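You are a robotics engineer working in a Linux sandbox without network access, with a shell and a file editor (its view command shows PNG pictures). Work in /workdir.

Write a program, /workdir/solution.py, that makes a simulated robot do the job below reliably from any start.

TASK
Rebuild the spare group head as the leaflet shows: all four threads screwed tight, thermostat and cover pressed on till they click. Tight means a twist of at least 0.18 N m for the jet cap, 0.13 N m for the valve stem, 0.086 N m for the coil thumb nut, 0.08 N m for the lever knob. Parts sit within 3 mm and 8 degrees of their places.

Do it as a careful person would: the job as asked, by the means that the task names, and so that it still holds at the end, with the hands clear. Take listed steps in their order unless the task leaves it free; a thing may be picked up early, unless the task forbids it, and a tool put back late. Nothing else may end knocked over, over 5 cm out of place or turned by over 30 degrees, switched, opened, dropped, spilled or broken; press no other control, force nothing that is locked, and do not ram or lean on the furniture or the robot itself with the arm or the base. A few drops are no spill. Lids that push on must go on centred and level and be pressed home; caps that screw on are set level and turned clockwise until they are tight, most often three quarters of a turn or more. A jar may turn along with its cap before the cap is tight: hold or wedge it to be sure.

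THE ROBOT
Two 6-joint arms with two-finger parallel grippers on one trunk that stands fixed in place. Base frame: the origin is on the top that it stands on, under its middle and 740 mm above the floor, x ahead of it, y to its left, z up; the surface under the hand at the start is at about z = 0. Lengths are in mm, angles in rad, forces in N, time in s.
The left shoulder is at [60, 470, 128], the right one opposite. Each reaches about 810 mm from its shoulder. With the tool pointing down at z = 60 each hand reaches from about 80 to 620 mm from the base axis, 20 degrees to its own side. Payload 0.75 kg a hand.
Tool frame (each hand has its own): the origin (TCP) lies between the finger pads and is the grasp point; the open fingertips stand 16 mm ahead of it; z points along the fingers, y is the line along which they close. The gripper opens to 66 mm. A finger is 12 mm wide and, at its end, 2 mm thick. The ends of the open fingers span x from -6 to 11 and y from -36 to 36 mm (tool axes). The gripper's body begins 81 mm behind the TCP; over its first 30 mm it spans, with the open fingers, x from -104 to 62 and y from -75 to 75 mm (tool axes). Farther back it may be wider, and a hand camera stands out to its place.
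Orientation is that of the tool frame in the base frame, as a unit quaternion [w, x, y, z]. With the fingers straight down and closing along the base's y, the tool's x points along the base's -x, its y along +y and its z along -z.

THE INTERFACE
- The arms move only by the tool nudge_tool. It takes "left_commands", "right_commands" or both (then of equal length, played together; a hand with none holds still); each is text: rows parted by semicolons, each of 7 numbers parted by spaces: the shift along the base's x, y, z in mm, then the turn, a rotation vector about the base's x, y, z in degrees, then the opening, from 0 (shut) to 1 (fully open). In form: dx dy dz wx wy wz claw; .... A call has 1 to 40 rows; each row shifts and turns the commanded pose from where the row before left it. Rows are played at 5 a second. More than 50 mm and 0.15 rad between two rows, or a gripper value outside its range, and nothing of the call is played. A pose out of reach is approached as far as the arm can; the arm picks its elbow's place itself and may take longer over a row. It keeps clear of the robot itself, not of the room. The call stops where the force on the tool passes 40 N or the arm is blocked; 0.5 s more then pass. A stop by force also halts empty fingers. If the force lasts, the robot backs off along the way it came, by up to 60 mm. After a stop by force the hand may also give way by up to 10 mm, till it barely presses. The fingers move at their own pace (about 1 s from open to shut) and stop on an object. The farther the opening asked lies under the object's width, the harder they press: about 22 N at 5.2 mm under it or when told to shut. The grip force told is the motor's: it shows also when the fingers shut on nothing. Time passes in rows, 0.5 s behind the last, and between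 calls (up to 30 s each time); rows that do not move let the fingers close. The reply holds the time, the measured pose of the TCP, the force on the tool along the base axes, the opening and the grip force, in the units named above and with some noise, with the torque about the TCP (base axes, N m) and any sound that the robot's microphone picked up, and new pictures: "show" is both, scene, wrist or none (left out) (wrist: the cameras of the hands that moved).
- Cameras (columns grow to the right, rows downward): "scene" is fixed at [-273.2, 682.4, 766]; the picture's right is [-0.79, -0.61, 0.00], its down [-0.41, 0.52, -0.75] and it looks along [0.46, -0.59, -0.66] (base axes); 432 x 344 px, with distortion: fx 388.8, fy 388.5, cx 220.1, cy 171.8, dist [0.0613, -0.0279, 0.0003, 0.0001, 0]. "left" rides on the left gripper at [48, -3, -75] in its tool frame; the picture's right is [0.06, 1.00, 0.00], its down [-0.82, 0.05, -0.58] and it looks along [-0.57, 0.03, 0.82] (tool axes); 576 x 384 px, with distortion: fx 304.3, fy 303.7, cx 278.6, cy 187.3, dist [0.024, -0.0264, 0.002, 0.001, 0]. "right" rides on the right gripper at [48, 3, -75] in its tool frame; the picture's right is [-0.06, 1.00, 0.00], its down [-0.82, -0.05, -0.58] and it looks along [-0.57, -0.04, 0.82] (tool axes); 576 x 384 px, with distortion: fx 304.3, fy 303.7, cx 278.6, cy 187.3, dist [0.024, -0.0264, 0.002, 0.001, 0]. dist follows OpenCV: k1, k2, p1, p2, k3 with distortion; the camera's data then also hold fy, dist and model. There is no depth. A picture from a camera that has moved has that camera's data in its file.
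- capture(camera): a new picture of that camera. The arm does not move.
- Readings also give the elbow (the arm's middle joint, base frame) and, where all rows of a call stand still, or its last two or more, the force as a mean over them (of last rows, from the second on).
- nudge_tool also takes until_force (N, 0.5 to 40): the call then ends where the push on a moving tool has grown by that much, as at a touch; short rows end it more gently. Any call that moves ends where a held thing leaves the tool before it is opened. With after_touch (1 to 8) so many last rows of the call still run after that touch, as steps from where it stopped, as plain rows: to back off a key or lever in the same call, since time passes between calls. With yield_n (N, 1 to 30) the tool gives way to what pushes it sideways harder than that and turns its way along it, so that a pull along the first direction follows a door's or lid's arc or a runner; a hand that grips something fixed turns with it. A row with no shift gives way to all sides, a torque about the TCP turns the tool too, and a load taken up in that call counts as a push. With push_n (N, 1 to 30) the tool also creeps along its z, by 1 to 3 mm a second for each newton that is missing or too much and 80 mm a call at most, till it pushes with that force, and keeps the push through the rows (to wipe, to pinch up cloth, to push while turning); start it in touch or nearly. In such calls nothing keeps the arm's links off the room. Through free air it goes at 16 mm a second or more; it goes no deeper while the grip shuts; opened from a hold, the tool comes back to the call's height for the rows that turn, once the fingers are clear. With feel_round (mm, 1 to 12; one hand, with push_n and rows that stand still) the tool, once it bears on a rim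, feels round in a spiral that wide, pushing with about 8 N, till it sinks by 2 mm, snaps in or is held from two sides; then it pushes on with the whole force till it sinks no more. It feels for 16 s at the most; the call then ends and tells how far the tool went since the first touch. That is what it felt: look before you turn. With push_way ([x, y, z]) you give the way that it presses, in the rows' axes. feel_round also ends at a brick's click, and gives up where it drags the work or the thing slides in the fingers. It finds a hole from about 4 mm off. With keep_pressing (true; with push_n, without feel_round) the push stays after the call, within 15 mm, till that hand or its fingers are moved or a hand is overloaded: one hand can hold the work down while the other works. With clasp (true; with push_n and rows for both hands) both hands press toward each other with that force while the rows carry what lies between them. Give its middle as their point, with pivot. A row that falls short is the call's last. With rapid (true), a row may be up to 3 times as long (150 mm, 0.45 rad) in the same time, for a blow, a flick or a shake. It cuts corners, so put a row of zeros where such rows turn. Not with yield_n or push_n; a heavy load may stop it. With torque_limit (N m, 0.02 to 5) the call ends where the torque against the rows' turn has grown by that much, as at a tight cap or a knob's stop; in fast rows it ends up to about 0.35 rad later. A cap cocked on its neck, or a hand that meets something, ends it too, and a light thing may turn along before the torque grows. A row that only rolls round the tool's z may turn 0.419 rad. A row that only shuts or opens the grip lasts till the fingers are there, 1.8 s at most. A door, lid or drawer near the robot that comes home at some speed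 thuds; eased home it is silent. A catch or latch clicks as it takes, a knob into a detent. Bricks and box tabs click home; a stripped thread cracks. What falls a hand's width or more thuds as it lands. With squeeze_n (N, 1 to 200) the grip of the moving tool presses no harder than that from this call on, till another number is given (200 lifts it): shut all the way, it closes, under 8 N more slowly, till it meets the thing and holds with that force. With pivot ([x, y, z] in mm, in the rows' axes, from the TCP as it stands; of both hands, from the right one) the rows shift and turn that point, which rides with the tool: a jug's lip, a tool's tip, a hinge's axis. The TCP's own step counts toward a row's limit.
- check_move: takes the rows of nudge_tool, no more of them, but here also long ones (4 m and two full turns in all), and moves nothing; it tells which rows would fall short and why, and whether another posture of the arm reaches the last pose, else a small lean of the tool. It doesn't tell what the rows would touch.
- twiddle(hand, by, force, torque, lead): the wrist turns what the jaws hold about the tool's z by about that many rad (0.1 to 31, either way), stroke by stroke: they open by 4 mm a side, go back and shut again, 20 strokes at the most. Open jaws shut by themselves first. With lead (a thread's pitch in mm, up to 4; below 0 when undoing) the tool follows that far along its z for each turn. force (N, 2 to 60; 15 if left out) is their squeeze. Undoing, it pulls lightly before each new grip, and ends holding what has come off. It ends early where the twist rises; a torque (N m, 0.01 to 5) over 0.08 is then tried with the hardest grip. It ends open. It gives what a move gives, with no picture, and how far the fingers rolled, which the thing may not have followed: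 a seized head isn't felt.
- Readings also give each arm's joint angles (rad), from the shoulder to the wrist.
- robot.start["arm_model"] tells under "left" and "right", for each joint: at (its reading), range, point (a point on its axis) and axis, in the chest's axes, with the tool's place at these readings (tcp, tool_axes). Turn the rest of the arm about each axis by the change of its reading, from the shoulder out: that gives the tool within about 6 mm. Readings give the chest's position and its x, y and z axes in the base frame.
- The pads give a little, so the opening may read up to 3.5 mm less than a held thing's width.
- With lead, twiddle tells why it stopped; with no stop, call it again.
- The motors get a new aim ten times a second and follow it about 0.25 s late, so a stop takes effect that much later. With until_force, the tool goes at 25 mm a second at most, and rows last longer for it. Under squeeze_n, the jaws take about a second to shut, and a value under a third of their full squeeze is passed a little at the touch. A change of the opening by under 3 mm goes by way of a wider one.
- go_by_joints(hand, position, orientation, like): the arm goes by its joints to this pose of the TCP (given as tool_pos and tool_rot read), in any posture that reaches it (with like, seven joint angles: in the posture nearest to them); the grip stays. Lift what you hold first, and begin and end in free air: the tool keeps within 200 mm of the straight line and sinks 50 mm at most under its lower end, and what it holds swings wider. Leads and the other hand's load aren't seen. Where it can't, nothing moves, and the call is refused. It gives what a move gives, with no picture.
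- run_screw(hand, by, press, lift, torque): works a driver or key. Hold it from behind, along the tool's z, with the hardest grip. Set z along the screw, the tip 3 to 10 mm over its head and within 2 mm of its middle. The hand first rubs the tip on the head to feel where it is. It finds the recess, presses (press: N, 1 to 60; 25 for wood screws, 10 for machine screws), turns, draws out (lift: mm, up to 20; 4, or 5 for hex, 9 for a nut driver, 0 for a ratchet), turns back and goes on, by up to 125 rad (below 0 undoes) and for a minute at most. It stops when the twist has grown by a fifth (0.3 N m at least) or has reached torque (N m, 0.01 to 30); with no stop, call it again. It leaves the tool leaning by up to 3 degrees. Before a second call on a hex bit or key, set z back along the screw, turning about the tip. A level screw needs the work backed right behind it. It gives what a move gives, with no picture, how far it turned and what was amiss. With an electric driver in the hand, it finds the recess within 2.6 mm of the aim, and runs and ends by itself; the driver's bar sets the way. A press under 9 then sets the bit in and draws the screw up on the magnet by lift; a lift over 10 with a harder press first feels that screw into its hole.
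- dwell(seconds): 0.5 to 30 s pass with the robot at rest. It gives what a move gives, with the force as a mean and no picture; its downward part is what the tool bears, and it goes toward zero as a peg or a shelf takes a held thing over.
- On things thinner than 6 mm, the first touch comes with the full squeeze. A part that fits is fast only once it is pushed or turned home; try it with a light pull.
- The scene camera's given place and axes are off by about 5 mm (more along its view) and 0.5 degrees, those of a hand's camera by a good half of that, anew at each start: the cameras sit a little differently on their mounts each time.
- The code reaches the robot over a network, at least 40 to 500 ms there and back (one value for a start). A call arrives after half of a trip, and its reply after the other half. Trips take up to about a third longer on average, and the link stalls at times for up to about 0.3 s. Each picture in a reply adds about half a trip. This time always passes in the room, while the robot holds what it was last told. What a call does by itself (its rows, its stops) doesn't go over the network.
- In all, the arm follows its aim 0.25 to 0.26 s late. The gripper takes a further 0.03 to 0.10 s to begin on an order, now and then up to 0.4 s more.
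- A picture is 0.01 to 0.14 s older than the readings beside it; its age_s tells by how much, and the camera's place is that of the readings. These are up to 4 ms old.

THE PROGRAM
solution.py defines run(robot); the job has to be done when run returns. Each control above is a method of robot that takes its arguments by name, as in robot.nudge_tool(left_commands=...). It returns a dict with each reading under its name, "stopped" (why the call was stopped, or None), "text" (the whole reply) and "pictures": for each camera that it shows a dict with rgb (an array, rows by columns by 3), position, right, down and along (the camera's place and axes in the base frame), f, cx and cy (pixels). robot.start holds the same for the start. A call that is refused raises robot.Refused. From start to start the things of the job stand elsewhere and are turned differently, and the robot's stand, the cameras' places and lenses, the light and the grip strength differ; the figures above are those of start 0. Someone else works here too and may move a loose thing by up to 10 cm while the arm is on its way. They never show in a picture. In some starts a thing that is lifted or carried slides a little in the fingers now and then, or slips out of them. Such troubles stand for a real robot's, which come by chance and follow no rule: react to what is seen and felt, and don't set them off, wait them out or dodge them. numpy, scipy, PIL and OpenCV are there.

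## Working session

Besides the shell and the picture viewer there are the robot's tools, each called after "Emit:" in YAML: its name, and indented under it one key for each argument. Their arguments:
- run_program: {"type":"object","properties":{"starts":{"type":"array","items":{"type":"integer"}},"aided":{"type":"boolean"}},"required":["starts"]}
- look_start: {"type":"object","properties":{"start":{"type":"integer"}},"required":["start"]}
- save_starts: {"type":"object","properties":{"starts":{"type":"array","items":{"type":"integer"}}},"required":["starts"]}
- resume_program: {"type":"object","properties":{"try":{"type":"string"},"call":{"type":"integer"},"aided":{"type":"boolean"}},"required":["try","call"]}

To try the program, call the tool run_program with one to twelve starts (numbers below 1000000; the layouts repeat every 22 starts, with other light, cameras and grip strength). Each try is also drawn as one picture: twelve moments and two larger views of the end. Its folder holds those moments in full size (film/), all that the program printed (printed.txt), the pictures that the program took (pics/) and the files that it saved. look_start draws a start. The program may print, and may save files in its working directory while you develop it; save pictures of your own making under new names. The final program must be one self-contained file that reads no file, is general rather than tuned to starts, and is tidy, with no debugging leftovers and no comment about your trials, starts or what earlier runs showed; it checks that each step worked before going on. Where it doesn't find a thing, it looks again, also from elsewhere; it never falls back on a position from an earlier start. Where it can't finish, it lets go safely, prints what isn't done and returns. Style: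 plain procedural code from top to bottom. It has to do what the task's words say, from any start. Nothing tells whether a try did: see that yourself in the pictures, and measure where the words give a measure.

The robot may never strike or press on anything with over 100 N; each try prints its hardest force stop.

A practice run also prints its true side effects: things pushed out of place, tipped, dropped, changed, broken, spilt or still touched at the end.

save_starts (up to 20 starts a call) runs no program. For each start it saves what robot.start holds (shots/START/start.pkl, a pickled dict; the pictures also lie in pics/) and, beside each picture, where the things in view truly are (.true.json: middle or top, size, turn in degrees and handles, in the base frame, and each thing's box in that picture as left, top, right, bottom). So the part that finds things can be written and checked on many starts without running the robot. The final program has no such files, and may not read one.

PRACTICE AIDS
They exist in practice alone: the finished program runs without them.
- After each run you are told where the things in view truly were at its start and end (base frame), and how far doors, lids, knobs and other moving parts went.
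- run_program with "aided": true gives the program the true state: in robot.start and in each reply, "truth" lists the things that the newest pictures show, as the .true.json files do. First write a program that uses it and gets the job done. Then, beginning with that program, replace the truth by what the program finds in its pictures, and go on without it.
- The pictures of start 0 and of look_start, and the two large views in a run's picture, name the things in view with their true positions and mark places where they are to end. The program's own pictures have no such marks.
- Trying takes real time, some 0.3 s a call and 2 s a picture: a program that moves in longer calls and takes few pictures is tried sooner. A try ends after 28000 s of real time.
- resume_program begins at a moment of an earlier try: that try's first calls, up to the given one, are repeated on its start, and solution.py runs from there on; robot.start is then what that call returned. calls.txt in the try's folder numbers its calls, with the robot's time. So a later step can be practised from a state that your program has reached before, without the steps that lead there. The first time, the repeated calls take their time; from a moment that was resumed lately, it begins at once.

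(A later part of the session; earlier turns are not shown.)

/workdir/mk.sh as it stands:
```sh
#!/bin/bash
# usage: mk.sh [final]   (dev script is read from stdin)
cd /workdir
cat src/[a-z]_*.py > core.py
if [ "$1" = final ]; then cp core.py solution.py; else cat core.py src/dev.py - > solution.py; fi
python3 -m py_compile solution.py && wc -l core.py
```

```bash
cd /workdir; cat src/e_motion.py
```

```text
# ---------------------------------------------------------------- moving

JOINT_NOISE = np.array([.7, 2.5, 1.2, 3, 3.5, 2]) / 1000  # how far from its aim a driven joint comes to rest
IDLE = np.array([.5, .7, .5, .3, .3, .3])                 # how near its band's edge a joint that stands is left
LEARNING = np.array([.6, .6, .6, .3, .3, .3])             # the share of a joint's miss that is allowed for next time
STIFFNESS = np.array([43, 265, 227, 10, 37, 10]) * 1000.   # N mm per rad
ROUGH = spread(1.2, 1.2, .2, .5)                          # what counts as equally bad errors on the way ...
FINE = spread(.4, .5, 1, 2)                               # ... just before a touch ...
UPRIGHT = spread(.5, .8, .25, 1)                          # ... and along a part or its socket
PLACE_ONLY = spread(1, 1, 1e4, 1e4)
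FINGERTIPS = rise(TIP)
COMFORT = np.array([(-2.6, -.75, 1.1, -1.2, .7, -2.5), (2.6, 1.1, 2.75, 1.2, 1.95, 2.5)])
STRETCHED = .55                                           # an elbow straighter than this is hard to steer
# Kept clear of, as upright cylinders (x, y, radius, top): the robot's own feet and the stretch where the leaflet leans.
KEEP_OUT = [(*SHOULDER[hand][:2], 80, 160) for hand in HANDS] + [(0, 0, 55, 110)] + [
    (x, y, 45, top) for x, top in ((380, 110), (450, 260)) for y in range(-240, 241, 60)]


class Trouble(Exception):
    """A step did not work; it can be tried again."""


class Unfinished(Exception):
    """The job cannot go on."""


def call(control, **arguments):
    reply = getattr(STATE['robot'], control)(**arguments)
    take_readings(reply)
    STATE['heard'] += [sound for sound in ('snap', 'pop') if sound in reply.get('heard', '')]
    return reply


def slack(hand, angles):
    """By friction each joint rests anywhere in a band beside its command: the bands' middles and half widths."""
    reach = norm(kinematics(hand, angles)[0][:2, 3] - SHOULDER[hand][:2])
    return (np.array([0, .07 * reach - 22, 5, 0, 1, 0]) / 1000 + ARMS[hand]['sag'],
            np.array([3.3, 5 + .03 * reach, 5.5, 3.5, 4, 1.5]) / 1000)


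def lead(hand):
    """Per joint, from -1 to 1: toward which edge of its band the command pulls it."""
    arm = ARMS[hand]
    middle, half = slack(hand, arm['angles'])
    return np.clip((arm['command'] + middle - arm['angles']) / half, -1, 1)


def rows_between(hand, first, second):
    step = difference(kinematics(hand, second)[0], kinematics(hand, first)[0])
    count = int(max(norm(step[:3]) / 48, norm(step[3:]) / .145)) + 1
    return [np.r_[step[:3], step[3:] / DEG] / count] * count


def as_commands(hand, rows):
    claw = ARMS[hand]['claw']
    return {hand + '_commands': ';'.join(' '.join('%.4f' % value for value in (*row, claw)) for row in rows)}


def resting_command(hand):
    """The command in the middle of each joint's band. A stop leaves the command about there."""
    angles = ARMS[hand]['angles']
    return angles - slack(hand, angles)[0]


def follow(hand, path, take_up=.0005, opening=None, rest=1, touch=False, relax=False, **options):
    """Plays a path of joint angles, each command set ahead of its joint by the friction band."""
    arm = ARMS[hand]
    if any(angles[2] < min(STRETCHED, arm['angles'][2]) for angles in path):
        raise Trouble(f'the {hand} arm does not reach that far')
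    if opening is not None:
        arm['claw'] = float(np.clip(opening / FULL_OPENING, 0, 1))
    previous, side, command, rows = arm['angles'], lead(hand), arm['command'], []
    for angles in path:
        driven = abs(angles - previous) > 1e-5
        side = np.clip(side + 2 * (angles - previous) / take_up * len(path) ** .5, -1, 1)
        middle, half = slack(hand, angles)
        aim = np.where(driven | relax, angles - middle + half * side * np.where(driven, 1, IDLE), command)
        rows += rows_between(hand, command, aim)
        previous, command = angles, aim
    rows += [np.zeros(6)] * rest
    start = arm['angles']
    for first in range(0, len(rows), 40):
        reply = call('nudge_tool', **as_commands(hand, rows[first:first + 40]), **options)
        if reply['stopped'] or 'out of reach' in reply['text']:
            arm.update(command=resting_command(hand), adrift=True)
            if 'left the tool' in (reply['stopped'] or ''):
                raise Trouble('it slipped out of the fingers')
            return False
    arm['command'] = command
    if path and not touch:
        asked, missed = previous - start, driven * (arm['angles'] - previous)
        stuck = driven & (abs(asked) > .0005) & ((arm['angles'] - start) * asked < .3 * asked ** 2)
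        if arm['adrift']:
            arm.update(command=command + missed, adrift=False)
        else:
            arm['sag'] = arm['sag'] + LEARNING * (missed.clip(-.015, .015) - .4 * stuck * side * half)
    return True


def anchor_command(hand):
    """Sets the commanded pose outright, to where the tool is, so that it is known exactly."""
    reply = STATE['reply']
    angles = ARMS[hand]['angles']
    call('go_by_joints', hand=hand, position=reply[hand + '_tool_pos'], orientation=reply[hand + '_tool_rot'],
         like=reply[hand + '_joint angles'])
    ARMS[hand].update(command=angles, adrift=False)


def solve(hand, angles, goal, carried, tolerance=ROUGH, free=slice(None)):
    """The joint readings, near these, at which a frame that rides with the tool comes closest to a goal."""
    angles = angles.copy()
    for _ in range(25):
        tool, columns = kinematics(hand, angles + ARMS[hand]['offsets'])
        frame = tool @ BODIES[hand]['pose'] @ carried
        rates = rates_at(columns, frame)[:, free] / tolerance[:, None]
        step = np.linalg.lstsq(rates, difference(goal, frame) / tolerance, rcond=None)[0]
        angles[free] += step / max(1, norm(step) / .3)
        if norm(step) < 1e-4:
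            break
    return angles


def miss(hand, goal, carried):
    return difference(goal, where(hand) @ carried)


def joint_rates(hand, carried):
    arm = ARMS[hand]
    return rates_at(kinematics(hand, arm['angles'] + arm['offsets'])[1], where(hand) @ carried)


def steer(hand, goal, carried, tolerance=UPRIGHT, pace=8., **options):
    """A short straight move. Joints that would have to turn back through their friction band stay as they are,
    where the others can make up for them."""
    start = where(hand) @ carried
    error = difference(goal, start)
    rates = joint_rates(hand, carried) / tolerance[:, None]
    side, half = lead(hand), slack(hand, ARMS[hand]['angles'])[1]

    def cost(free):
        step = np.linalg.lstsq(rates[:, free], error / tolerance, rcond=None)[0]
        doubt = (JOINT_NOISE[free] + .1 * half[free] * abs(np.sign(step) - side[free])) * norm(rates[:, free], axis=0)
        return norm(rates[:, free] @ step - error / tolerance) ** 2 + norm(doubt) ** 2

    free = min((list(joints) for size in range(1, 7) for joints in itertools.combinations(range(6), size)), key=cost)
    count = int(max(norm(error[:3]) / pace, norm(error[3:]) / .1)) + 1
    path = [ARMS[hand]['angles']]
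    for row in range(count):
        path.append(solve(hand, path[-1], between(start, goal, (row + 1) / count), carried, tolerance, free))
    return follow(hand, path[1:], **options)


def settle(hand, goal, carried, across, up, tries=5):
    """Corrects until the carried frame lies this close to its goal."""
    for attempt in range(tries + 1):
        error = miss(hand, goal, carried)
        if norm(error[:2]) < across and abs(error[2]) < up:
            return True
        if attempt == tries or not steer(hand, goal, carried, ROUGH if norm(error[:2]) > 3 else FINE):
            return False


def line_up(hand, goal, carried, within=.3, tries=10):
    """Sets waist and elbow so that the shoulder alone will lower the carried frame onto its goal."""
    for attempt in range(tries + 1):
        angles, rates = ARMS[hand]['angles'], joint_rates(hand, carried)
        aim = solve(hand, angles, goal, carried, PLACE_ONLY, [0, 1, 2])
        aside = abs(aim - angles) * norm(rates[:2] - np.outer(rates[:2, 1], rates[2] / rates[2, 1]), axis=0)
        if norm(aside) < within + .06 * attempt:
            return True
        if attempt == tries or not follow(hand, [np.where(aside > within / 2, aim, angles)]):
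            return False


def lower(hand, depth, carried, pace=3., **options):
    """Lowers the carried frame by the shoulder alone."""
    step = np.eye(6)[1] * depth / -joint_rates(hand, carried)[2, 1]
    shares = np.linspace(0, 1, int(abs(depth) / pace) + 2)[1:]
    return follow(hand, [ARMS[hand]['angles'] + share * step for share in shares], touch=True, **options)


def press(hand, force, carried):
    """Pushes straight down on the carried frame with a force, reached in steps. No force lets the arm go slack."""
    angles = ARMS[hand]['angles']
    bend = -force * joint_rates(hand, carried)[2] / STIFFNESS
    return follow(hand, [angles + share * bend for share in np.linspace(0, 1, int(force / 4) + 2)[1:]], touch=True,
                  relax=True)


def ease(hand):
    """Sets each command to the middle of its joint's band, where the arm neither pushes nor creeps."""
    aim = resting_command(hand)
    call('nudge_tool', **as_commands(hand, rows_between(hand, ARMS[hand]['command'], aim)))
    ARMS[hand]['command'] = aim


def wrist_angle(hand):
    """How far the last joint stands clockwise, seen from above."""
    return CLOCKWISE[hand] * ARMS[hand]['angles'][5]


def roll(hand, angle, **options):
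    """Turns the last joint alone until its command stands at this angle, clockwise."""
    arm = ARMS[hand]
    turn = angle - CLOCKWISE[hand] * arm['command'][5]
    count = int(abs(turn) / .4) + 1
    row = np.r_[0, 0, 0, kinematics(hand, arm['command'])[0][:3, 2] * turn / count / DEG]
    stopped = call('nudge_tool', **as_commands(hand, [row] * count), **options)['stopped']
    arm['command'] = resting_command(hand) if stopped else np.r_[arm['command'][:5], CLOCKWISE[hand] * angle]
    return not stopped


def twist(hand):
    """The torque with which the hand turns clockwise, in N m."""
    return -np.dot(STATE['reply'][hand + '_torque'], kinematics(hand, ARMS[hand]['angles'])[0][:3, 2])


def lift(hand, height, **options):
    return steer(hand, rise(height) @ where(hand) @ FINGERTIPS, FINGERTIPS, **options)


def pillars(names):
    """These things as upright cylinders: rows of x, y, radius and top."""
    rows = []
    for name in names:
        frame = where(name)
        for shape in BODIES[name]['shapes']:
            if 'profile' in shape:
                for radius, height in shape['profile']:
                    x, y, z = place(frame, shape['centre'] + (0, 0, height))
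                    rows.append((x, y, radius, z + radius * norm(frame[2, :2])))
            elif name in PARTS:
                corners = place(frame, shape['corners'])
                middle = corners.mean(0)[:2]
                rows.append((*middle, norm(corners[:, :2] - middle, axis=1).max(), corners[:, 2].max()))
    rows = np.reshape(rows, (-1, 4))
    covered = ((norm(rows[:, None, :2] - rows[:, :2], axis=2) < 1) & (rows[:, None, 2:] <= rows[:, 2:] + .01).all(2)
               & (rows[:, None, 2:].sum(2) < rows[:, 2:].sum(1)))
    return rows[~covered.any(1)]


def obstacles(but=None):
    return np.r_[pillars(name for name, body in BODIES.items() if name != but and body['parent'] not in HANDS),
                 KEEP_OUT]


def travel(hand, goal, carried=FINGERTIPS, berth=75., **options):
    """A long move: up over what stands between, across and down. The carried frame is the lowest thing moved."""
    arm, start, things = ARMS[hand], where(hand) @ carried, obstacles()[:-len(KEEP_OUT)]
    line = np.linspace(start[:2, 3], goal[:2, 3], 30)
    near = norm(line[:, None] - things[:, :2], axis=2).min(0) - things[:, 2] < berth
    height = things[near, 3].max(initial=0) + 22
    corners = [start, *(rise(max(0, height - end[2, 3])) @ end for end in (start, goal)), goal]
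    path = [arm['angles']]
    for first, second in zip(corners, corners[1:]):
        origin, step = path[-1], difference(second, first)
        swing = posture(hand, second @ inv(BODIES[hand]['pose'] @ carried)) - arm['offsets'] - origin
        size = max(norm(step[:3]) / 32, norm(step[3:]) / .11, abs(swing).max() / .16)
        if size > .1:
            for share in np.linspace(0, 1, int(size) + 3)[1:]:
                share = (share + np.sin(np.pi / 2 * share) ** 2) / 2
                frame = kinematics(hand, origin + share * swing + arm['offsets'])[0] @ BODIES[hand]['pose'] @ carried
                frame[:3, 3] = first[:3, 3] + share * step[:3]
                path.append(solve(hand, origin + share * swing, frame, carried))
    if not follow(hand, path[1:], take_up=.015, rest=2, **options) and (
            STATE['reply']['stopped'] or norm(miss(hand, goal, carried)[:3]) > 15):
        raise Trouble(STATE['reply']['stopped'] or f'the {hand} hand did not get there')


def strain(hand, tool):
    """How far a tool pose takes the joints out of their comfortable ranges."""
    angles = posture(hand, tool) - ARMS[hand]['offsets']
    return norm((angles - angles.clip(*COMFORT)) / .06) ** 2 + 4 * (1 - np.cos(angles[5]))


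def reachable(hand, tools):
    """Whether the arm can take the tool to each of these poses in turn."""
    previous = ARMS[hand]['command']
    poses = [kinematics(hand, previous)[0]]
    for tool in tools:
        angles = posture(hand, tool) - ARMS[hand]['offsets']
        if angles[2] < STRETCHED + .1:
            return False
        count = int(abs(angles - previous).max() / .8) + 2
        line = np.linspace(poses[-1][:3, 3], kinematics(hand, angles)[0][:3, 3], count)
        for position, step in list(zip(line, np.linspace(previous, angles, count)))[1:]:
            poses.append(kinematics(hand, step)[0])
            poses[-1][:3, 3] = position
        previous = angles
    rows = [difference(second, first) / (1, 1, 1, DEG, DEG, DEG) for first, second in zip(poses, poses[1:])]
    return 'fall short' not in STATE['robot'].check_move(**as_commands(hand, rows))['text']


def fingers(hand, opening, **options):
    return follow(hand, [], opening=opening, **options)


def floor_under(spots):
    """The height of the known surface under each of these points."""
    heights = np.zeros(len(spots))
    for name in ('mat', 'head'):
        inside = place(inv(where(name)), spots)[:, :2]
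        corners = BODIES[name]['shapes'][0]['corners'][:, :2]
        heights[((inside > corners.min(0)) & (inside < corners.max(0))).all(1)] = MAT_TOP
    heights[norm(inside, axis=1) < 54] = DISC_TOP
    return heights


def crowding(tool, opening, things):
    """How hard the hand would crowd the things, and the surface under it, at this tool pose."""
    rungs = np.linspace(FINGER[:4], FINGER[4:], 12).reshape(4 * 12, 3)
    knuckle = list(itertools.product(np.linspace(-30, 26, 6), np.linspace(5, 50, 5), [-39]))
    body = list(itertools.product(np.linspace(-104, 62, 12), np.linspace(-75, 75, 10), [-78]))
    camera = [(66, y, -62) for y in (-24, 0, 24)]
    points = place(tool, np.vstack([*both_fingers(rungs, opening), *both_fingers(knuckle, opening), body, camera]))
    things = things[things[:, 3] > points[:, 2].min() - 8]
    gap = np.maximum(cdist(points[:, :2], things[:, :2]) - things[:, 2], points[:, 2:] - things[:, 3])
    return ((8 - gap.min(0)).clip(0) ** 2).sum() + 10 * max(0, (floor_under(points) - points[:, 2]).max()) ** 2
```

```bash
cd /workdir; python3 dv.py 028_start100 028_start106 2>&1 | cut -c1-220 | head -90; cat mkdrop.sh
```

```text
--- 028_start100
  g60 0 9 0 | DROP 6 of 10 | l far 0.31 [88,163,8]/0 | l near 0.32 [89,163,8]/0 T[93,161,38]/0 | g-15 0 7 -0 | DONE valve stem t276
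  g-135 0 1 -0 | DROP 12 of 18 | r far 0.32 [143,-83,58]/83 | r near 0.36 [81,-133,68]/97 T[116,-109,63]/83 | g166 50 7 -150 | the fingers missed the jacket  call 125 t405 | r far 0.32 [117,-72,58]/83 | r near 0.34 [117,
  g90 22 1 -150 | DROP 15 of 31 | l far 0.06 [350,216,13]/88 | l near 0.05 [357,190,2]/36 | (2 miss) l far 0.28 [110,157,16]/98 | l near 0.28 [110,157,17]/99 | gnone left 18 | g1 105 1 8 | SETDOWN | l far 0.41 [234,293,1
  r far 0.26 [83,-55,58]/90 | r near 0.27 [83,-55,59]/90 T[80,-96,59]/90 | g-164 50 7 180 | the fingers missed the jacket  call 397 t1798 | the right hand did not get there  call 402 t1808 | r far 0.33 [114,-61,59]/90 | 
--- 028_start106
  g60 0 9 -0 | DROP 7 of 11 | l far 0.32 [108,138,1]/0 | l near 0.29 [107,138,0]/0 T[107,136,30]/0 | g60 0 7 -0 | DONE valve stem t258
  g-150 0 1 -0 | DROP 14 of 18 | Unfinished: the jacket is nowhere to be seen  call 201 t1253
  g15 12 75 0 | DROP 7 of 13 | l far 0.41 [264,145,0]/0 | l near 0.43 [265,146,0]/0 | g45 12 7 -0 | the head is not where it was  call 231 t1408 | SETDOWN | l far 0.43 [265,146,0]/0 | l near 0.43 [265,146,0]/0 | g45 12 1
  SETDOWN | Unfinished: the jacket is nowhere to be seen  call 489 t3154
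#!/bin/bash
./mk.sh <<'F'
def script(robot):
    k = int(os.getcwd().split('start')[-1]) if 'start' in os.getcwd() else 2
    names = ['jet seal*,jet*,strainer*,jet cap*', 'valve seal*,plunger*,spring*,valve stem*', 'first heater*,second heater*,thermostat*,probe*',
             'valve stem,coil*,washer*,thumb nut*', 'valve stem*,jacket*,lever knob*,cover*', 'jet*,strainer*,plunger*,spring*,thermostat*'][k % 6].split(',')
    chain(robot, [n.strip('*') for n in names], [n.strip('*') for n in names if '*' in n])
F
sed -i 's/for _ in range(20):/for _ in range(8):/' solution.py
```

```bash
cd /workdir; cat src/b_things.py; cat src/dev.py
```

```text
# ---------------------------------------------------------------- the things of the job

# The head's frame: origin on the table under the middle of the brass disc, x toward the lever.
JET, VALVE, LEVER = (29.2, 0), (-25.8, 0), (101.2, 0)
HEATER_1, HEATER_2, PROBE, SWITCH = (15.9, 37.9), (-15.9, 37.9), (-15.7, -38), (17, -37.15)
DISC_TOP = 62.
HEAD = [block((-78, 116), (-71.8, 71.8), (7.7, 7.9)),
        lathe([(0, 30), (58.4, 30), (58.4, 49.7), (54.9, 49.7), (54.9, 60.5), (53.4, 62), (0, 62)]),
        tube(7.8, 5.7, 62, 83.9, *HEATER_1), tube(7.8, 5.7, 62, 83.9, *HEATER_2),
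        tube(8.7, 4.4, 62, 73.8, *JET), tube(8.75, 6.45, 62, 73.8, *VALVE),
        tube(6.35, 4, 62, 83.9, *PROBE), tube(10.7, 8.7, 62, 66.9, *SWITCH),
        lathe([(0, 45), (3.8, 45), (3.8, 87.3), (7, 87.3), (7, 89.3), (4, 89.3), (4, 98.4), (3, 99.4), (0, 99.4)],
              *LEVER)]

# The mat's frame: origin on the table under the mat's middle, x along its short side.
MAT_TOP = 8.
SEAL = [tube(12.75, 9.6, 0, 4)]
HEATER = [solid((2.9, 0), (3.5, 1.5), (3.5, 21)), solid((6.5, 21), (6.9, 22.5), (6.9, 37))]
HEXAGON = [(radius * np.sin(a), radius * np.cos(a), z)
           for a in np.arange(6) * np.pi / 3 for radius, z in ((6, 11), (6, 20.5))]


def part(shapes, slot, socket, mouth, seat, width, grip, **more):
    """slot: its place on the mat. mouth, seat: its foot's height in the head as it meets its socket, and at home.
    width, grip: how wide it is where the fingertips take it, and how far that is above its foot.
    More: flats (first and step of the turns at which it has flats), alike (either end may be up), click,
    tight (twist) with start (height on the start of its thread), rim (radius of a wall to grip), over (least
    height to come in at), waist (width and grip of a second hold), green (from this height up), hand and driver
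    (who places and who turns it), crosswise (best held with the fingers closing toward the shoulder)."""
    return dict(shapes=shapes, slot=slot, socket=socket, mouth=mouth, seat=seat, width=width, grip=grip, **more)


PARTS = {
    'jet seal': part(SEAL, (26, -126, 15), JET, 74, 62, 25, 0, alike=True),
    'valve seal': part(SEAL, (78, -126, 15), VALVE, 74, 62, 25, 0, alike=True),
    'jet': part([peg(3.8, 0, 11), hull(HEXAGON), tube(.9, .8, 20.6, 21)], (-26, -126, 8), JET, 74, 63, 11, 13,
                flats=(30, 60)),
    'strainer': part([hollow(7.2, 14, (8.15, 0), (8.15, 15), (7.3, 16))], (-78, -126, 8), JET, 84, 74, 16, 5),
    'jet cap': part([hollow(10, 25, (13.3, 0), (13.3, 28.3), (11.6, 30))], (-78, -70, 8), JET, 90, 66, 26.6, 14,
                    tight=.18, start=70),
    'plunger': part([solid((4.9, 0), (5.85, 1.5), (5.85, 23.9), (5.2, 25.9), (2.8, 25.9), (2.8, 31.3), (1.75, 32.5))],
                    (-26, -70, 8), VALVE, 74, 62, 11.5, 15),
    'spring': part([tube(4.95, 4, 0, 12.9)], (26, -70, 8), VALVE, 95, 88, 9.6, 4, alike=True),
    'valve stem': part([hollow(9.5, 10, (13.25, 0), (13.25, 13.6), (8.2, 13.6), (8.2, 43.6), (3.85, 43.6),
                               (3.85, 58.8), (3.1, 59.5))], (78, -70, 8), VALVE, 102, 66, 26.5, 4, tight=.13, start=70,
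                       waist=(16.4, 24)),
    'first heater': part(HEATER, (-26, -14, 8), HEATER_1, 84, 63, 14, 24),
    'second heater': part(HEATER, (-78, -14, 8), HEATER_2, 84, 63, 14, 24),
    'thermostat': part([solid((7.2, 0), (8, 1.5), (8, 5)), solid((8, 5), (8, 18.5), (7.2, 20), (2.6, 20), (2.6, 20.3))],
                       (78, -14, 8), SWITCH, 67, 62, 15.8, 9, click=True, green=5),
    'probe': part([solid((2.1, 0), (2.7, 1.5), (2.7, 20.5)), solid((6, 20.5), (6.35, 22), (6.35, 37.8))],
                  (26, -14, 8), PROBE, 84, 63, 12.7, 24),
    'coil': part([block((-14.8, 14.8), (-14.8, 14.8), (0, 31.6)), lathe([(9.9, 31.7), (8.9, 31.7), (8.9, 31.3)]),
                  lathe([(8.9, .3), (8.9, -.1), (9.9, -.1)])],
                 (-68, 52, 8), VALVE, 110, 80, 30, 20, flats=(0, 90), over=140, alike=True),
    'washer': part([tube(10.45, 5, 0, 4)], (-5, 52, 15), VALVE, 126, 112, 21, 0, alike=True, crosswise=True),
    'thumb nut': part([tube(10.55, 4.6, 0, 10.5)], (55, 52, 8), VALVE, 126, 116, 21, 3, tight=.086, start=123,
                      alike=True),
    'jacket': part([tube(57.8, 56.3, 0, 80)], None, (0, 0), 62, 50, 2, 62, hand='right', rim=57, over=140, alike=True),
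    'lever knob': part([hollow(4.4, 10, (10.55, 0), (10.6, 10.4), (12.65, 28.5), (11.7, 33.8), (6, 38))],
                       (55, 122, 8), LEVER, 101, 89, 24.5, 20, tight=.08, start=96, driver='right'),
    'cover': part([solid((60, 0), (60.3, 17.5), (58, 19.8), (14.4, 19.8), (14.4, 32.5), (12.9, 34))],
                  None, (0, 0), 130, 118, 29, 22, click=True, hand='right'),
}


def corners_of(name):
    """Points that span a part, in its own frame."""
    circle = np.arange(16) * np.pi / 8
    return np.vstack([[(r * np.cos(a), r * np.sin(a), z) for r, z in shape['profile'] for a in circle]
                      if 'profile' in shape else shape['corners'] for shape in PARTS[name]['shapes']])


CORNERS = {name: corners_of(name) for name in PARTS}
TOP = {name: corners[:, 2].max() for name, corners in CORNERS.items()}


def stand(radius, pin, name):
    return lathe([(0, 8), (radius, 8), (radius, 14.9), (pin, 14.9), (pin, 18.3), (0, 18.3)], *PARTS[name]['slot'][:2])


def cup(outer, inner, top, name):
    return tube(outer, inner, MAT_TOP, top, *PARTS[name]['slot'][:2])


MAT = [block((-104, 103.7), (-158.5, 160.2), (7.7, 7.9)),
       stand(10.7, 8.5, 'jet seal'), stand(10.7, 8.5, 'valve seal'), stand(6.9, 2.9, 'washer'),
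       lathe([(0, 8), (2.4, 8), (2.4, 13.5), (0, 13.5)], *PARTS['spring']['slot'][:2]),
       cup(7.8, 5, 19, 'jet'), cup(9.65, 6.9, 14.9, 'plunger'), cup(6.9, 4, 21.5, 'probe'),
       cup(8.9, 6, 21.5, 'first heater'), cup(8.9, 6, 21.5, 'second heater')]

# ---------------------------------------------------------------- the robot

SHOULDER = dict(left=np.array([60, 470, 128.]), right=np.array([60, -470, 128.]))
LINKS = np.array([(0, 0, 0), (0, 0, 0), (59.5, 0, 300), (0, 0, 200), (0, 0, 100), (0, 0, 199.85)])
PITCHING = np.array([0, 1, 1, 0, 1, 0], bool)
CLOCKWISE = dict(left=-1., right=1.)  # the sense of the other joints, about the tool's z
TIP = 16.                           # the fingertips' place along the tool's z
FULL_OPENING = 66.
DOWN = pose(turn=(0, np.pi, 0))     # fingers down, the camera looking along +x
FINGER = [(8.22, 1.58, TIP), (8.22, 0, TIP), (-1.67, 0, TIP), (-1.67, 1.58, TIP),
          (21.4, 30.2, -50), (21.4, 6.6, -50), (-25.8, 6.6, -50), (-25.8, 30.2, -50)]
KNUCKLE = list(itertools.product((-30, 26), (5, 50), (-80, -39)))
GRIPPER = block((-104, 62), (-75, 75), (-200, -81))


def both_fingers(points, opening):
    return [(np.array(points, float) + (0, opening / 2, 0)) * (1, side, 1) for side in (-1, 1)]


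def finger_solids(opening):
    padded = [np.add(corner, margin) for corner in FINGER for margin in itertools.product((-.6, .6), repeat=3)]
    return [hull(points) for piece in (padded, KNUCKLE) for points in both_fingers(piece, opening)]


def finger_edges(opening):
    return [dict(lines=[(p[0], .6 * p[0] + .4 * p[4]), (p[1], p[2]), (p[2], .5 * p[2] + .5 * p[6])])
            for p in both_fingers(FINGER, opening)]


def kinematics(hand, angles):
    """The tool's pose at these joint angles, and each joint's motion as a column (shift at the origin, turn)."""
    frame, columns = pose(SHOULDER[hand]), []
    for link, angle, pitching in zip(LINKS, angles, PITCHING):
        axis = np.array([0, 1., 0] if pitching else [0, 0, CLOCKWISE[hand]])
        frame = frame @ pose(link, axis * angle)
        axis = frame[:3, :3] @ axis
        columns.append([*skew(frame[:3, 3]) @ axis, *axis])
    return frame, np.array(columns).T


def posture(hand, tool):
    """The joint angles for a tool pose, with the elbow up and the wrist bent down."""
    x, y, z = place(tool, -LINKS[5]) - SHOULDER[hand]
    upper, fore, kink = norm(LINKS[2]), LINKS[3, 2] + LINKS[4, 2], np.arctan2(LINKS[2, 0], LINKS[2, 2])
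    bend = np.arccos(np.clip((x * x + y * y + z * z - upper ** 2 - fore ** 2) / (2 * upper * fore), -1, 1))
    waist = np.arctan2(y, x)
    shoulder = np.arctan2(np.hypot(x, y), z) - np.arctan2(fore * np.sin(bend), upper + fore * np.cos(bend)) - kink
    wrist = (inv(spin(waist) @ pose(turn=(0, shoulder + bend + kink, 0))) @ tool)[:3, :3]
    twist, pitch, turn = np.arctan2(wrist[1, 2], wrist[0, 2]), np.arccos(wrist[2, 2]), np.arctan2(wrist[2, 1], -wrist[2, 0])
    return np.array([waist, shoulder, bend + kink, twist, pitch, turn]) * np.where(PITCHING, 1, CLOCKWISE[hand])


def rates_at(columns, frame):
    """How each joint shifts and turns a frame that rides with the tool."""
    return adjoint(pose(-frame[:3, 3])) @ columns


def joint_angles(reply, hand):
    """The six joint readings, sharpened by the reading of the tool's pose."""
    angles = np.delete(np.array(reply[hand + '_joint angles'], float), 2)
    w, x, y, z = reply[hand + '_tool_rot']
    told = pose(reply[hand + '_tool_pos'], Rotation.from_quat([x, y, z, w]).as_rotvec())
    tool, columns = kinematics(hand, angles)
    weight = 1 / np.array([.12, .12, .12, .0008, .0008, .0008])
    rates = rates_at(columns, tool) * weight[:, None]
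    return angles + np.linalg.solve(rates.T @ rates + np.eye(6) / .0007 ** 2,
                                    rates.T @ (weight * difference(told, tool)))




# ======== DEV ONLY
import pickle, time, os, traceback, sys
np.set_printoptions(suppress=True, linewidth=200, precision=2)
DEV = dict(calls=0, n=0, truth={})
def log(*a):
    with open('log.txt', 'a') as f: print(*a, file=f)
def _wrap(name, after):
    f = globals()[name]
    def g(*a, **k):
        r = f(*a, **k); after(r, *a, **k); return r
    globals()[name] = g
def _call(r, control, **k):
    DEV['calls'] += 1
    t = r.get('truth')
    if t:
        for x in (t['things'] if isinstance(t, dict) else t): DEV['truth'].setdefault(DEV['calls'], []).append(x)
    extra = [l for l in r['text'].split('\n') if not any(l.startswith(p) for p in ('clock', 'left_', 'right_', 'chest', 'left joints', 'right joints', 'stops so far'))]
    if r['stopped'] or control not in ('nudge_tool', 'go_by_joints') or any(l.strip() and 'picture' not in l for l in extra):
        log('   !', DEV['calls'], control, {a: b for a, b in k.items() if 'commands' not in a}, r['stopped'], '|', ' / '.join(l for l in extra if not l.startswith('stopped'))[:700], *([r[k['hand'] + '_tool_pos'], r[k['hand'] + '_grip_width'], r['clock']] if control == 'twiddle' else []))
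    with open('calls.pkl', 'ab') as f: pickle.dump((DEV['calls'], control, k, {a: b for a, b in r.items() if a != 'pictures'}, {h: dict(a) for h, a in ARMS.items()}), f)
_wrap('call', _call)
def _mv(tag):
    def after(r, hand, goal, carried=FINGERTIPS, *a, **k):
        e = -miss(hand, goal, carried); rp = STATE['reply']
        log('  %d %s %s t%.0f z%.1f err %5.2f %5.2f %5.2f rot %4.1f %4.1f %4.1f lead %s w%.1f F%s' % (DEV['calls'], hand[0], tag, rp['clock'], goal[2, 3], *e[:3], *e[3:] / DEG, ''.join('+' if x > .6 else '-' if x < -.6 else '0' for x in lead(hand)), rp[hand + '_grip_width'], rp[hand + '_ft_force']))
    return after
_wrap('steer', _mv('st')); _wrap('travel', _mv('TR'))
def _fing(r, hand, opening, *a, **k): log('  %d fingers %.1f -> %.1f F%.1f' % (DEV['calls'], opening, ARMS[hand]['opening'], STATE['reply'][hand + '_gripper_force']))
_wrap('fingers', _fing)
def _pos(tag):
    def after(r, hand, *a, **k):
        n = DEV.get('part'); rp = STATE['reply']
        log('  %d %s %s %s t%.0f -> %s at' % (DEV['calls'], hand[0], tag, a[0] if np.isscalar(a[0]) else '', rp['clock'], r), in_head(n), 'tilt', (inv(where('head')) @ where(n))[:2, 2] / DEG, ''.join('+' if x > .6 else '-' if x < -.6 else '0' for x in lead(hand)), 'w%.1f F%s' % (rp[hand + '_grip_width'], rp[hand + '_ft_force']))
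    return after
_wrap('line_up', _pos('LU')); _wrap('lower', _pos('LO')); _wrap('press', _pos('PR'))
def _roll(r, hand, angle, *a, **k):
    rp = STATE['reply']; n = DEV.get('part'); T = [x for x in (rp.get('truth') or []) if n.split()[-1] in x['name']]
    log('  %d RO %.2f t%.0f -> %s %.3f tw %.2f w%.1f tip' % (DEV['calls'], angle, rp['clock'], r, wrist_angle(hand), twist(hand), rp[hand + '_grip_width']), (inv(home(n, 0)) @ where(hand) @ FINGERTIPS)[:3, 3], 'F', rp[hand + '_ft_force'], *[(x['yaw'], x['tilt'], x['foot_top_z'][0]) for x in T[:1]])
_wrap('roll', _roll)
_wrap('plan', lambda r, h, n, *a: log('  grasp none', h, DEV.pop('checks', 0)) if r[0] is None else log('  grasp turn %.0f lean %.0f checks %d swing %.0f' % (heading(r[0] @ DOWN) / DEG, np.arccos(-r[0][2, 2]) / DEG, DEV.pop('checks', 0), heading(inv(where('head')) @ r[1]) / DEG)))
def _init(self, *a): Exception.__init__(self, *a); log('## %s: %s  call %d t%.0f' % (type(self).__name__, a[0], DEV['calls'], STATE['reply']['clock']))
Trouble.__init__ = Unfinished.__init__ = _init
def _desc(n): f = where(n); return 'at %s tilt %.0f axis %s' % (f[:3, 3], tilt(f) / DEG, f[:3, 2])
def _truth(n):
    k = max(DEV['truth'], default=None)
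    return [(x['name'], x['centre'], x['tilt']) for x in DEV['truth'].get(k, []) if n.split()[-1] in x['name']]
_wrap('refine', lambda r, n, *a: log('    refine %.2f' % r, _desc(n)))
_wrap('choose', lambda r, n, v, f, c, reach: log('  SR', STATE['working'], n, c, 'near' if reach < 100 else 'far', '-> %.2f' % r, _desc(n), 't%.0f cpu %.0f' % (STATE['reply']['clock'], time.process_time()), _truth(n)))
_wrap('calibrate_mount', lambda r, h: log('  mount', h, r))
_wrap('locate', lambda r, h, n, *a: log('  locate', h, n, r, _desc(n), 'yaw %.0f' % (heading(where(n)) / DEG)))
def _chk(r, *a): DEV['checks'] = DEV.get('checks', 0) + 1; DEV['calls'] += 0
_wrap('reachable', _chk)
def _fit(q, view, names, *a, **k):
    caller = sys._getframe(2).f_code.co_name
    if caller == 'refine': return
    if caller == 'look' and len(names) == 1 and view.get('logged'):
        DEV['loose'] = difference(where(names[0]), view['logged'][names[0]]) / (1, 1, 1, DEG, DEG, DEG); return
    view['logged'] = {m: where(m) for m in BODIES}
    DEV['n'] += 1; hand = view['hand']
    held = [n for n in names if BODIES[n]['parent'] == hand]
    log(' LOOK %d call %d' % (DEV['n'], DEV['calls']), ' '.join('%s %.2f/%d' % (n.replace(' ', '_'), x, c) for n, (x, c) in q.items() if c > 3 and (x < .5 or n in held or n in ('head', 'mat', DEV.get('part')))), *[difference(BODIES[n]['pose'] @ rise(0), pose(turn=(0, 0, 0)))[:3] for n in held], *[BODIES[n]['pose'][:2, 2] / DEG for n in held])
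    n = DEV.get('part')
    if n in BODIES and 'head' in BODIES and DEV['calls'] in DEV['truth']:
        T = DEV['truth'][DEV['calls']]; H = [x for x in T if 'head' in x['name']]
        if H and 'head' in names:
            Hf = pose((*H[0]['centre'][:2], 0), (0, 0, H[0]['yaw'] * DEG)) @ pose((-19, 0, 0)); est = place(inv(where('head')) @ where(n), (0, 0, TOP[n] / 2))
            c = min(T, key=lambda x: norm(place(inv(Hf), x['centre']) - est) + 100 * (n.split()[-1] not in x['name']))
            if n.split()[-1] in c['name']: log('    truth', c['name'], place(inv(Hf), c['centre']), 'tilt', c['tilt'], 'yaw', c['yaw'], c['foot_top_z'], 'est', est, {a: b for a, b in c.items() if a not in ('name', 'centre', 'size', 'yaw', 'tilt', 'foot_top_z', 'box')})
    with open('look%03d.pkl' % DEV['n'], 'wb') as f:
        pickle.dump(dict(view={a: view[a] for a in ('rgb', 'f', 'fy', 'cx', 'cy', 'dist', 'hand')}, seen={a: view['seen'][a].astype(np.float32) for a in ('spots', 'found')} if 'seen' in view else None, names=names, q=q, part=DEV.get('part'), opening=ARMS[hand]['opening'], poses={m: where(m) for m in BODIES}, parents={m: b['parent'] for m, b in BODIES.items()}, call=DEV['calls']), f)
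_wrap('fit', _fit)
_wrap('showing', lambda r, v, n: DEV.setdefault('sh', []).append(r[0]))
_wrap('look', lambda r, h, a, n, d: log('    shows %.2f' % DEV['sh'][-2], *(('LOOSE %.2f' % r, DEV['loose']) if r != DEV['sh'][-2] else ('(%.2f)' % DEV['sh'][-1],))))
def checkpoint(tag):
    log('== %s  call %d  t %.0f' % (tag, DEV['calls'], STATE['reply']['clock']))
    with open('ck%04d.pkl' % DEV['calls'], 'wb') as f: pickle.dump((STATE['cov'], {a: b for a, b in STATE.items() if a not in ('robot', 'reply', 'cov')}, ARMS, BODIES, DEV['calls']), f)
def _mark(name):
    f = globals()[name]
    def g(*a, **k):
        for x in a:
            if isinstance(x, str) and x in PARTS: DEV['part'] = x
        checkpoint(name + ' ' + ' '.join(x for x in a if isinstance(x, str))); return f(*a, **k)
    globals()[name] = g
for _n in ('pick', 'insert', 'screw', 'release', 'find', 'bring', 'set_down', 'let_go'): _mark(_n)
def resume(robot, path):
    cov, st, arms, bodies, DEV['calls'] = pickle.load(open(path, 'rb'))
    STATE.update(st, robot=robot, reply=robot.start, cov=cov); ARMS.update(arms); BODIES.clear(); BODIES.update(bodies)
    for n, b in BODIES.items():
        if n in PARTS: b['shapes'] = PARTS[n]['shapes']
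        if n == 'head': b['shapes'] = HEAD
        if n == 'mat': b['shapes'] = MAT
    take_readings(robot.start)
_run = run
def run(robot):
    try: script(robot)
    except Exception:
        log(traceback.format_exc()); print(traceback.format_exc()[-600:])
    log('END calls', DEV['calls'], 'clock', STATE['reply']['clock'], 'cpu', time.process_time())
def which(robot):
    d = [norm(np.subtract(s['left_tool_pos'] + s['right_tool_pos'], robot.start['left_tool_pos'] + robot.start['right_tool_pos'])) + abs(s['pictures']['scene']['f'] - robot.start['pictures']['scene']['f']) for s in (pickle.load(open('/workdir/shots/%d/start.pkl' % k, 'rb')) for k in range(20))]
    return int(np.argmin(d))
_follow = follow
def follow(hand, path, **k):
    n = DEV.get('part')
    if n in DEV.get('drop', ()) and BODIES[n]['parent'] == hand and k.get('take_up') == .015:
        DEV['drop'].remove(n); cut = int(DEV['rng'].integers(min(6, len(path) - 4), min(len(path) - 3, 17)))
        arm = ARMS[hand]; real = globals()['as_commands']
        def fake(h, rows):
            text = real(h, rows)[h + '_commands'].split(';')
            return {h + '_commands': ';'.join(r if i < len(text) - 4 else r.rsplit(' ', 1)[0] + ' %.3f' % min(1, (BODIES[n]['span'] + 8) / 66) for i, r in enumerate(text))}
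        globals()['as_commands'] = fake
        try: _follow(hand, path[:cut + 3], take_up=.015, rest=1)
        finally: globals()['as_commands'] = real
        _follow(hand, [], rest=4); _follow(hand, [], rest=5, opening=0)
        log('DROP', n, 'row', cut, 'of', len(path), 'from', where(n)[:3, 3])
        raise Trouble('dropped on purpose')
    return _follow(hand, path, **k)
def chain(robot, names, drop):
    k = int(os.getcwd().split('start')[-1]); DEV.update(drop=set(drop), rng=np.random.default_rng(k))
    begin(robot); survey()
    for name in names:
        DEV['part'] = name
        try: fit_part(name); log('## DONE', name, 't%.0f' % STATE['reply']['clock'])
        except Unfinished:
            let_go(name)
    stand_by(STATE['working'])
```

```bash
cd /workdir; cat slips.py | head -30; timeout 100 python3 slips.py 2>&1 | cut -c1-170 | tail -50; ls runs | cut -d_ -f1 | uniq -c | tail -14
```

```text
import glob,pickle,numpy as np,sys
def calls(d):
    with open(d+'/calls.pkl','rb') as f:
        while 1:
            try: yield pickle.load(f)
            except EOFError: return
tot=0
for d in sorted(glob.glob('runs/01[5-9]*')+glob.glob('runs/02*')):
    try: C=list(calls(d))
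    except Exception: continue
    log=open(d+'/log.txt').read().split('\n')
    marks=[(int(l.split('call')[1].split()[0]),l[3:].split('  call')[0]) for l in log if l.startswith('== ')]
    for i,(n,c,k,r,a) in enumerate(C):
        if 'left the tool' in (r['stopped'] or ''):
            m=[x for x in marks if x[0]<n][-1][1]; h='left' if 'left_commands' in k else 'right'
            if 'drop' in m or '021' in d: continue
            rows=len(k.get(h+'_commands','').split(';')); w=m.split()[-1]
            j=max(x for x in range(i) if C[x][2].get('squeeze_n')==200)
            T=None
            for n2,c2,k2,r2,a2 in C[i+1:i+14]:
                for x in r2.get('truth') or []:
                    if w in x['name'] and T is None and not(w=='jet' and 'cap' in x['name']) and w not in('seal','heater'): T=(x['centre'],x['tilt'])
            H=[x['centre'] for cc in C[:i] for x in cc[3].get('truth') or [] if 'spare' in x['name']]
            print(d[5:],m,'rows',rows,'dt %.1f since grip %.1f'%(r['clock']-C[i-1][3]['clock'],r['clock']-C[j][3]['clock']),'from',np.round(C[j][3][h+'_tool_pos']).astype(int),'stop',np.round(r[h+'_tool_pos']).astype(int),'->',T,'head',H[-1][:2] if H else '')
017_start0 insert left valve seal rows 16 dt 2.7 since grip 3.9 from [ 11 185  30] stop [ 77 114 116] -> None head [143.0, 5.0]
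017_start5 insert left valve stem rows 15 dt 3.2 since grip 4.5 from [ 53 189  28] stop [139  70 138] -> ([78.0, 177.0, 38.0], 0) head [167.0, -7.0]
018_start6 insert left lever knob rows 2 dt 2.4 since grip 43.1 from [259 215  49] stop [132 -45 159] -> None head [137.0, 42.0]
022_start13 insert left coil rows 20 dt 2.2 since grip 3.5 from [192 337  43] stop [191 318 181] -> ([157.0, 339.0, 23.0], 90) head [157.0, -18.0]
022_start13 insert left thumb nut rows 15 dt 2.6 since grip 3.9 from [195 216  27] stop [182 140 162] -> None head [157.0, -18.0]
022_start14 insert left lever knob rows 29 dt 2.6 since grip 3.9 from [249 210  40] stop [246 192 180] -> None head [167.0, -13.0]
022_start15 insert right cover rows 18 dt 2.4 since grip 3.7 from [  51 -230   47] stop [  53 -221  190] -> None head [165.0, 11.0]
022_start18 insert left plunger rows 18 dt 2.5 since grip 3.7 from [ 68 298  38] stop [ 96 227 149] -> ([67.0, 299.0, 26.0], 25) head [166.0, 16.0]
022_start5 insert left second heater rows 22 dt 4.5 since grip 5.8 from [114 338  44] stop [203  19 174] -> None head [167.0, -7.0]
022_start5 insert left second heater rows 11 dt 1.3 since grip 2.6 from [205  13  89] stop [203  11 134] -> None head [167.0, -7.0]
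022_start5 insert left second heater rows 11 dt 1.3 since grip 2.6 from [208  13  88] stop [207  12 137] -> None head [168.0, -6.0]
022_start5 insert left second heater rows 11 dt 1.3 since grip 2.6 from [206  15  89] stop [206  13 139] -> None head [168.0, -6.0]
022_start5 insert left second heater rows 11 dt 1.3 since grip 2.5 from [208  15  90] stop [208  14 136] -> None head [169.0, -5.0]
022_start5 insert left second heater rows 11 dt 1.3 since grip 2.5 from [208  16  90] stop [208  15 137] -> None head [169.0, -4.0]
022_start5 insert left second heater rows 11 dt 1.3 since grip 2.5 from [209  16  87] stop [208  13 130] -> None head [170.0, -4.0]
022_start5 insert left second heater rows 11 dt 1.5 since grip 2.7 from [210  17  86] stop [209  17 151] -> None head [170.0, -3.0]
022_start8 insert left jet cap rows 22 dt 4.5 since grip 5.7 from [ 45 328  30] stop [146 -23 141] -> ([49.0, 33.0, 14.0], 90) head [169.0, -17.0]
023_start45 set_down left valve stem rows 2 dt 1.0 since grip 5.2 from [260 318  34] stop [262 320  54] -> ([255.0, 302.0, 18.0], 99) head [147.0, 15.0]
023_start51 insert left washer rows 12 dt 3.0 since grip 4.2 from [178 142  18] stop [172  66 165] -> ([145.0, 156.0, 7.0], 31) head [173.0, 14.0]
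024_start67 insert left plunger rows 40 dt 2.3 since grip 3.7 from [148 130  23] stop [144 135 140] -> ([122.0, 147.0, 6.0], 90) head [147.0, 15.0]
024_start67 set_down left valve stem rows 20 dt 2.5 since grip 3.8 from [ 70 105  31] stop [ 99 147 143] -> ([77.0, 52.0, 21.0], 100) head [147.0, 15.0]
024_start67 set_down left valve stem rows 21 dt 5.5 since grip 6.8 from [74 48 34] stop [252 317  57] -> ([260.0, 318.0, 19.0], 100) head [147.0, 15.0]
024_start69 set_down left coil rows 2 dt 0.9 since grip 11.0 from [132 132  34] stop [262 310  56] -> ([255.0, 303.0, 23.0], 90) head [155.0, 22.0]
026_start73 insert left washer rows 15 dt 4.4 since grip 5.7 from [188 280  30] stop [167  60 164] -> ([325.0, 572.0, 10.0], 90) head [173.0, 14.0]
026_start77 set_down left washer rows 15 dt 3.6 since grip 108.7 from [191 268  30] stop [186 270  54] -> ([184.0, 311.0, 10.0], 0) head [149.0, 33.0]
026_start78 insert left coil rows 19 dt 1.2 since grip 2.5 from [186 333  45] stop [186 331  72] -> ([187.0, 340.0, 24.0], 0) head [165.0, 27.0]
027_start88 insert left washer rows 17 dt 2.9 since grip 4.3 from [255 301  25] stop [220 216 163] -> ([217.0, 228.0, 10.0], 0) head [143.0, 5.0]
027_start90 insert left washer rows 17 dt 2.9 since grip 4.2 from [253 297  26] stop [221 202 162] -> ([252.0, 305.0, 10.0], 0) head [175.0, 12.0]
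027_start91 insert left valve stem rows 12 dt 2.5 since grip 3.8 from [ 72 185  28] stop [121 116 131] -> ([69.0, 190.0, 38.0], 0) head [155.0, 22.0]
027_start91 set_down left washer rows 17 dt 2.1 since grip 28.2 from [254 303  24] stop [208 190 173] -> ([219.0, 185.0, 10.0], 180) head [155.0, 22.0]
027_start93 insert left valve stem rows 14 dt 2.6 since grip 3.8 from [ 56 186  28] stop [116 104 130] -> ([65.0, 193.0, 38.0], 0) head [167.0, -7.0]
027_start93 insert left washer rows 17 dt 2.5 since grip 3.7 from [247 300  26] stop [232 247 160] -> ([250.0, 308.0, 10.0], 0) head [167.0, -7.0]
027_start96 insert left washer rows 2 dt 1.8 since grip 31.5 from [250 295  27] stop [159  12 147] -> ([171.0, 27.0, 123.0], 27) head [169.0, -17.0]
      4 015
      4 016
     12 017
     12 018
      1 019
      1 020
     12 021
     12 022
     12 023
     12 024
      1 025
     12 026
     10 027
     12 028
```

```bash
cd /workdir; python3 dv.py 028_start100 2>&1 | sed -n 3p | tr '|' '\n' | cut -c1-160 | head -60; ls runs/028_start100 | grep -v -e look -e ck0 | head; ls runs/028_start100/film | head -20
```

```text
  g-135 0 1 -0 
 DROP 12 of 18 
 r far 0.32 [143,-83,58]/83 
 r near 0.36 [81,-133,68]/97 T[116,-109,63]/83 
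 g166 50 7 -150 
 the fingers missed the jacket  call 125 t405 
 r far 0.32 [117,-72,58]/83 
 r near 0.34 [117,-72,59]/83 T[95,-103,63]/84 
 g0 40 8 150 
 the fingers missed the jacket  call 142 t523 
 r far 0.26 [87,-56,58]/84 
 r near 0.29 [44,-123,66]/96 T[69,-90,61]/85 
 gnone right 8 
 g-14 105 1 177 
 FORCE 42 
 FORCE 42 
 FORCE 42 
 the fingers did not get round the jacket  call 168 t653 
 r far 0.31 [84,-66,60]/88 
 r near 0.26 [84,-65,59]/88 T[56,-92,60]/88 
 g151 50 32 -120 
 the fingers missed the jacket  call 187 t775 
 the right hand did not get there  call 192 t783 
 r far 0.35 [85,-59,59]/90 
 r near 0.35 [84,-59,59]/90 T[68,-95,58]/90 
 g-179 50 12 -150 
 the fingers missed the jacket  call 207 t893 
 r far 0.34 [81,-137,59]/90 
 r near 0.34 [98,-58,60]/90 T[93,-99,59]/90 
 g-164 50 8 180 
 the fingers missed the jacket  call 221 t999 
 Unfinished: the jacket does not go into its place  call 221 t999
calls.pkl
calls.txt
film
film.png
log.txt
pics
printed.txt
solution.py
00_0s.png
01_41s.png
02_117s.png
03_206s.png
04_343s.png
05_539s.png
06_885s.png
07_1251s.png
08_1564s.png
09_1849s.png
10_2301s.png
11_2559s.png
```

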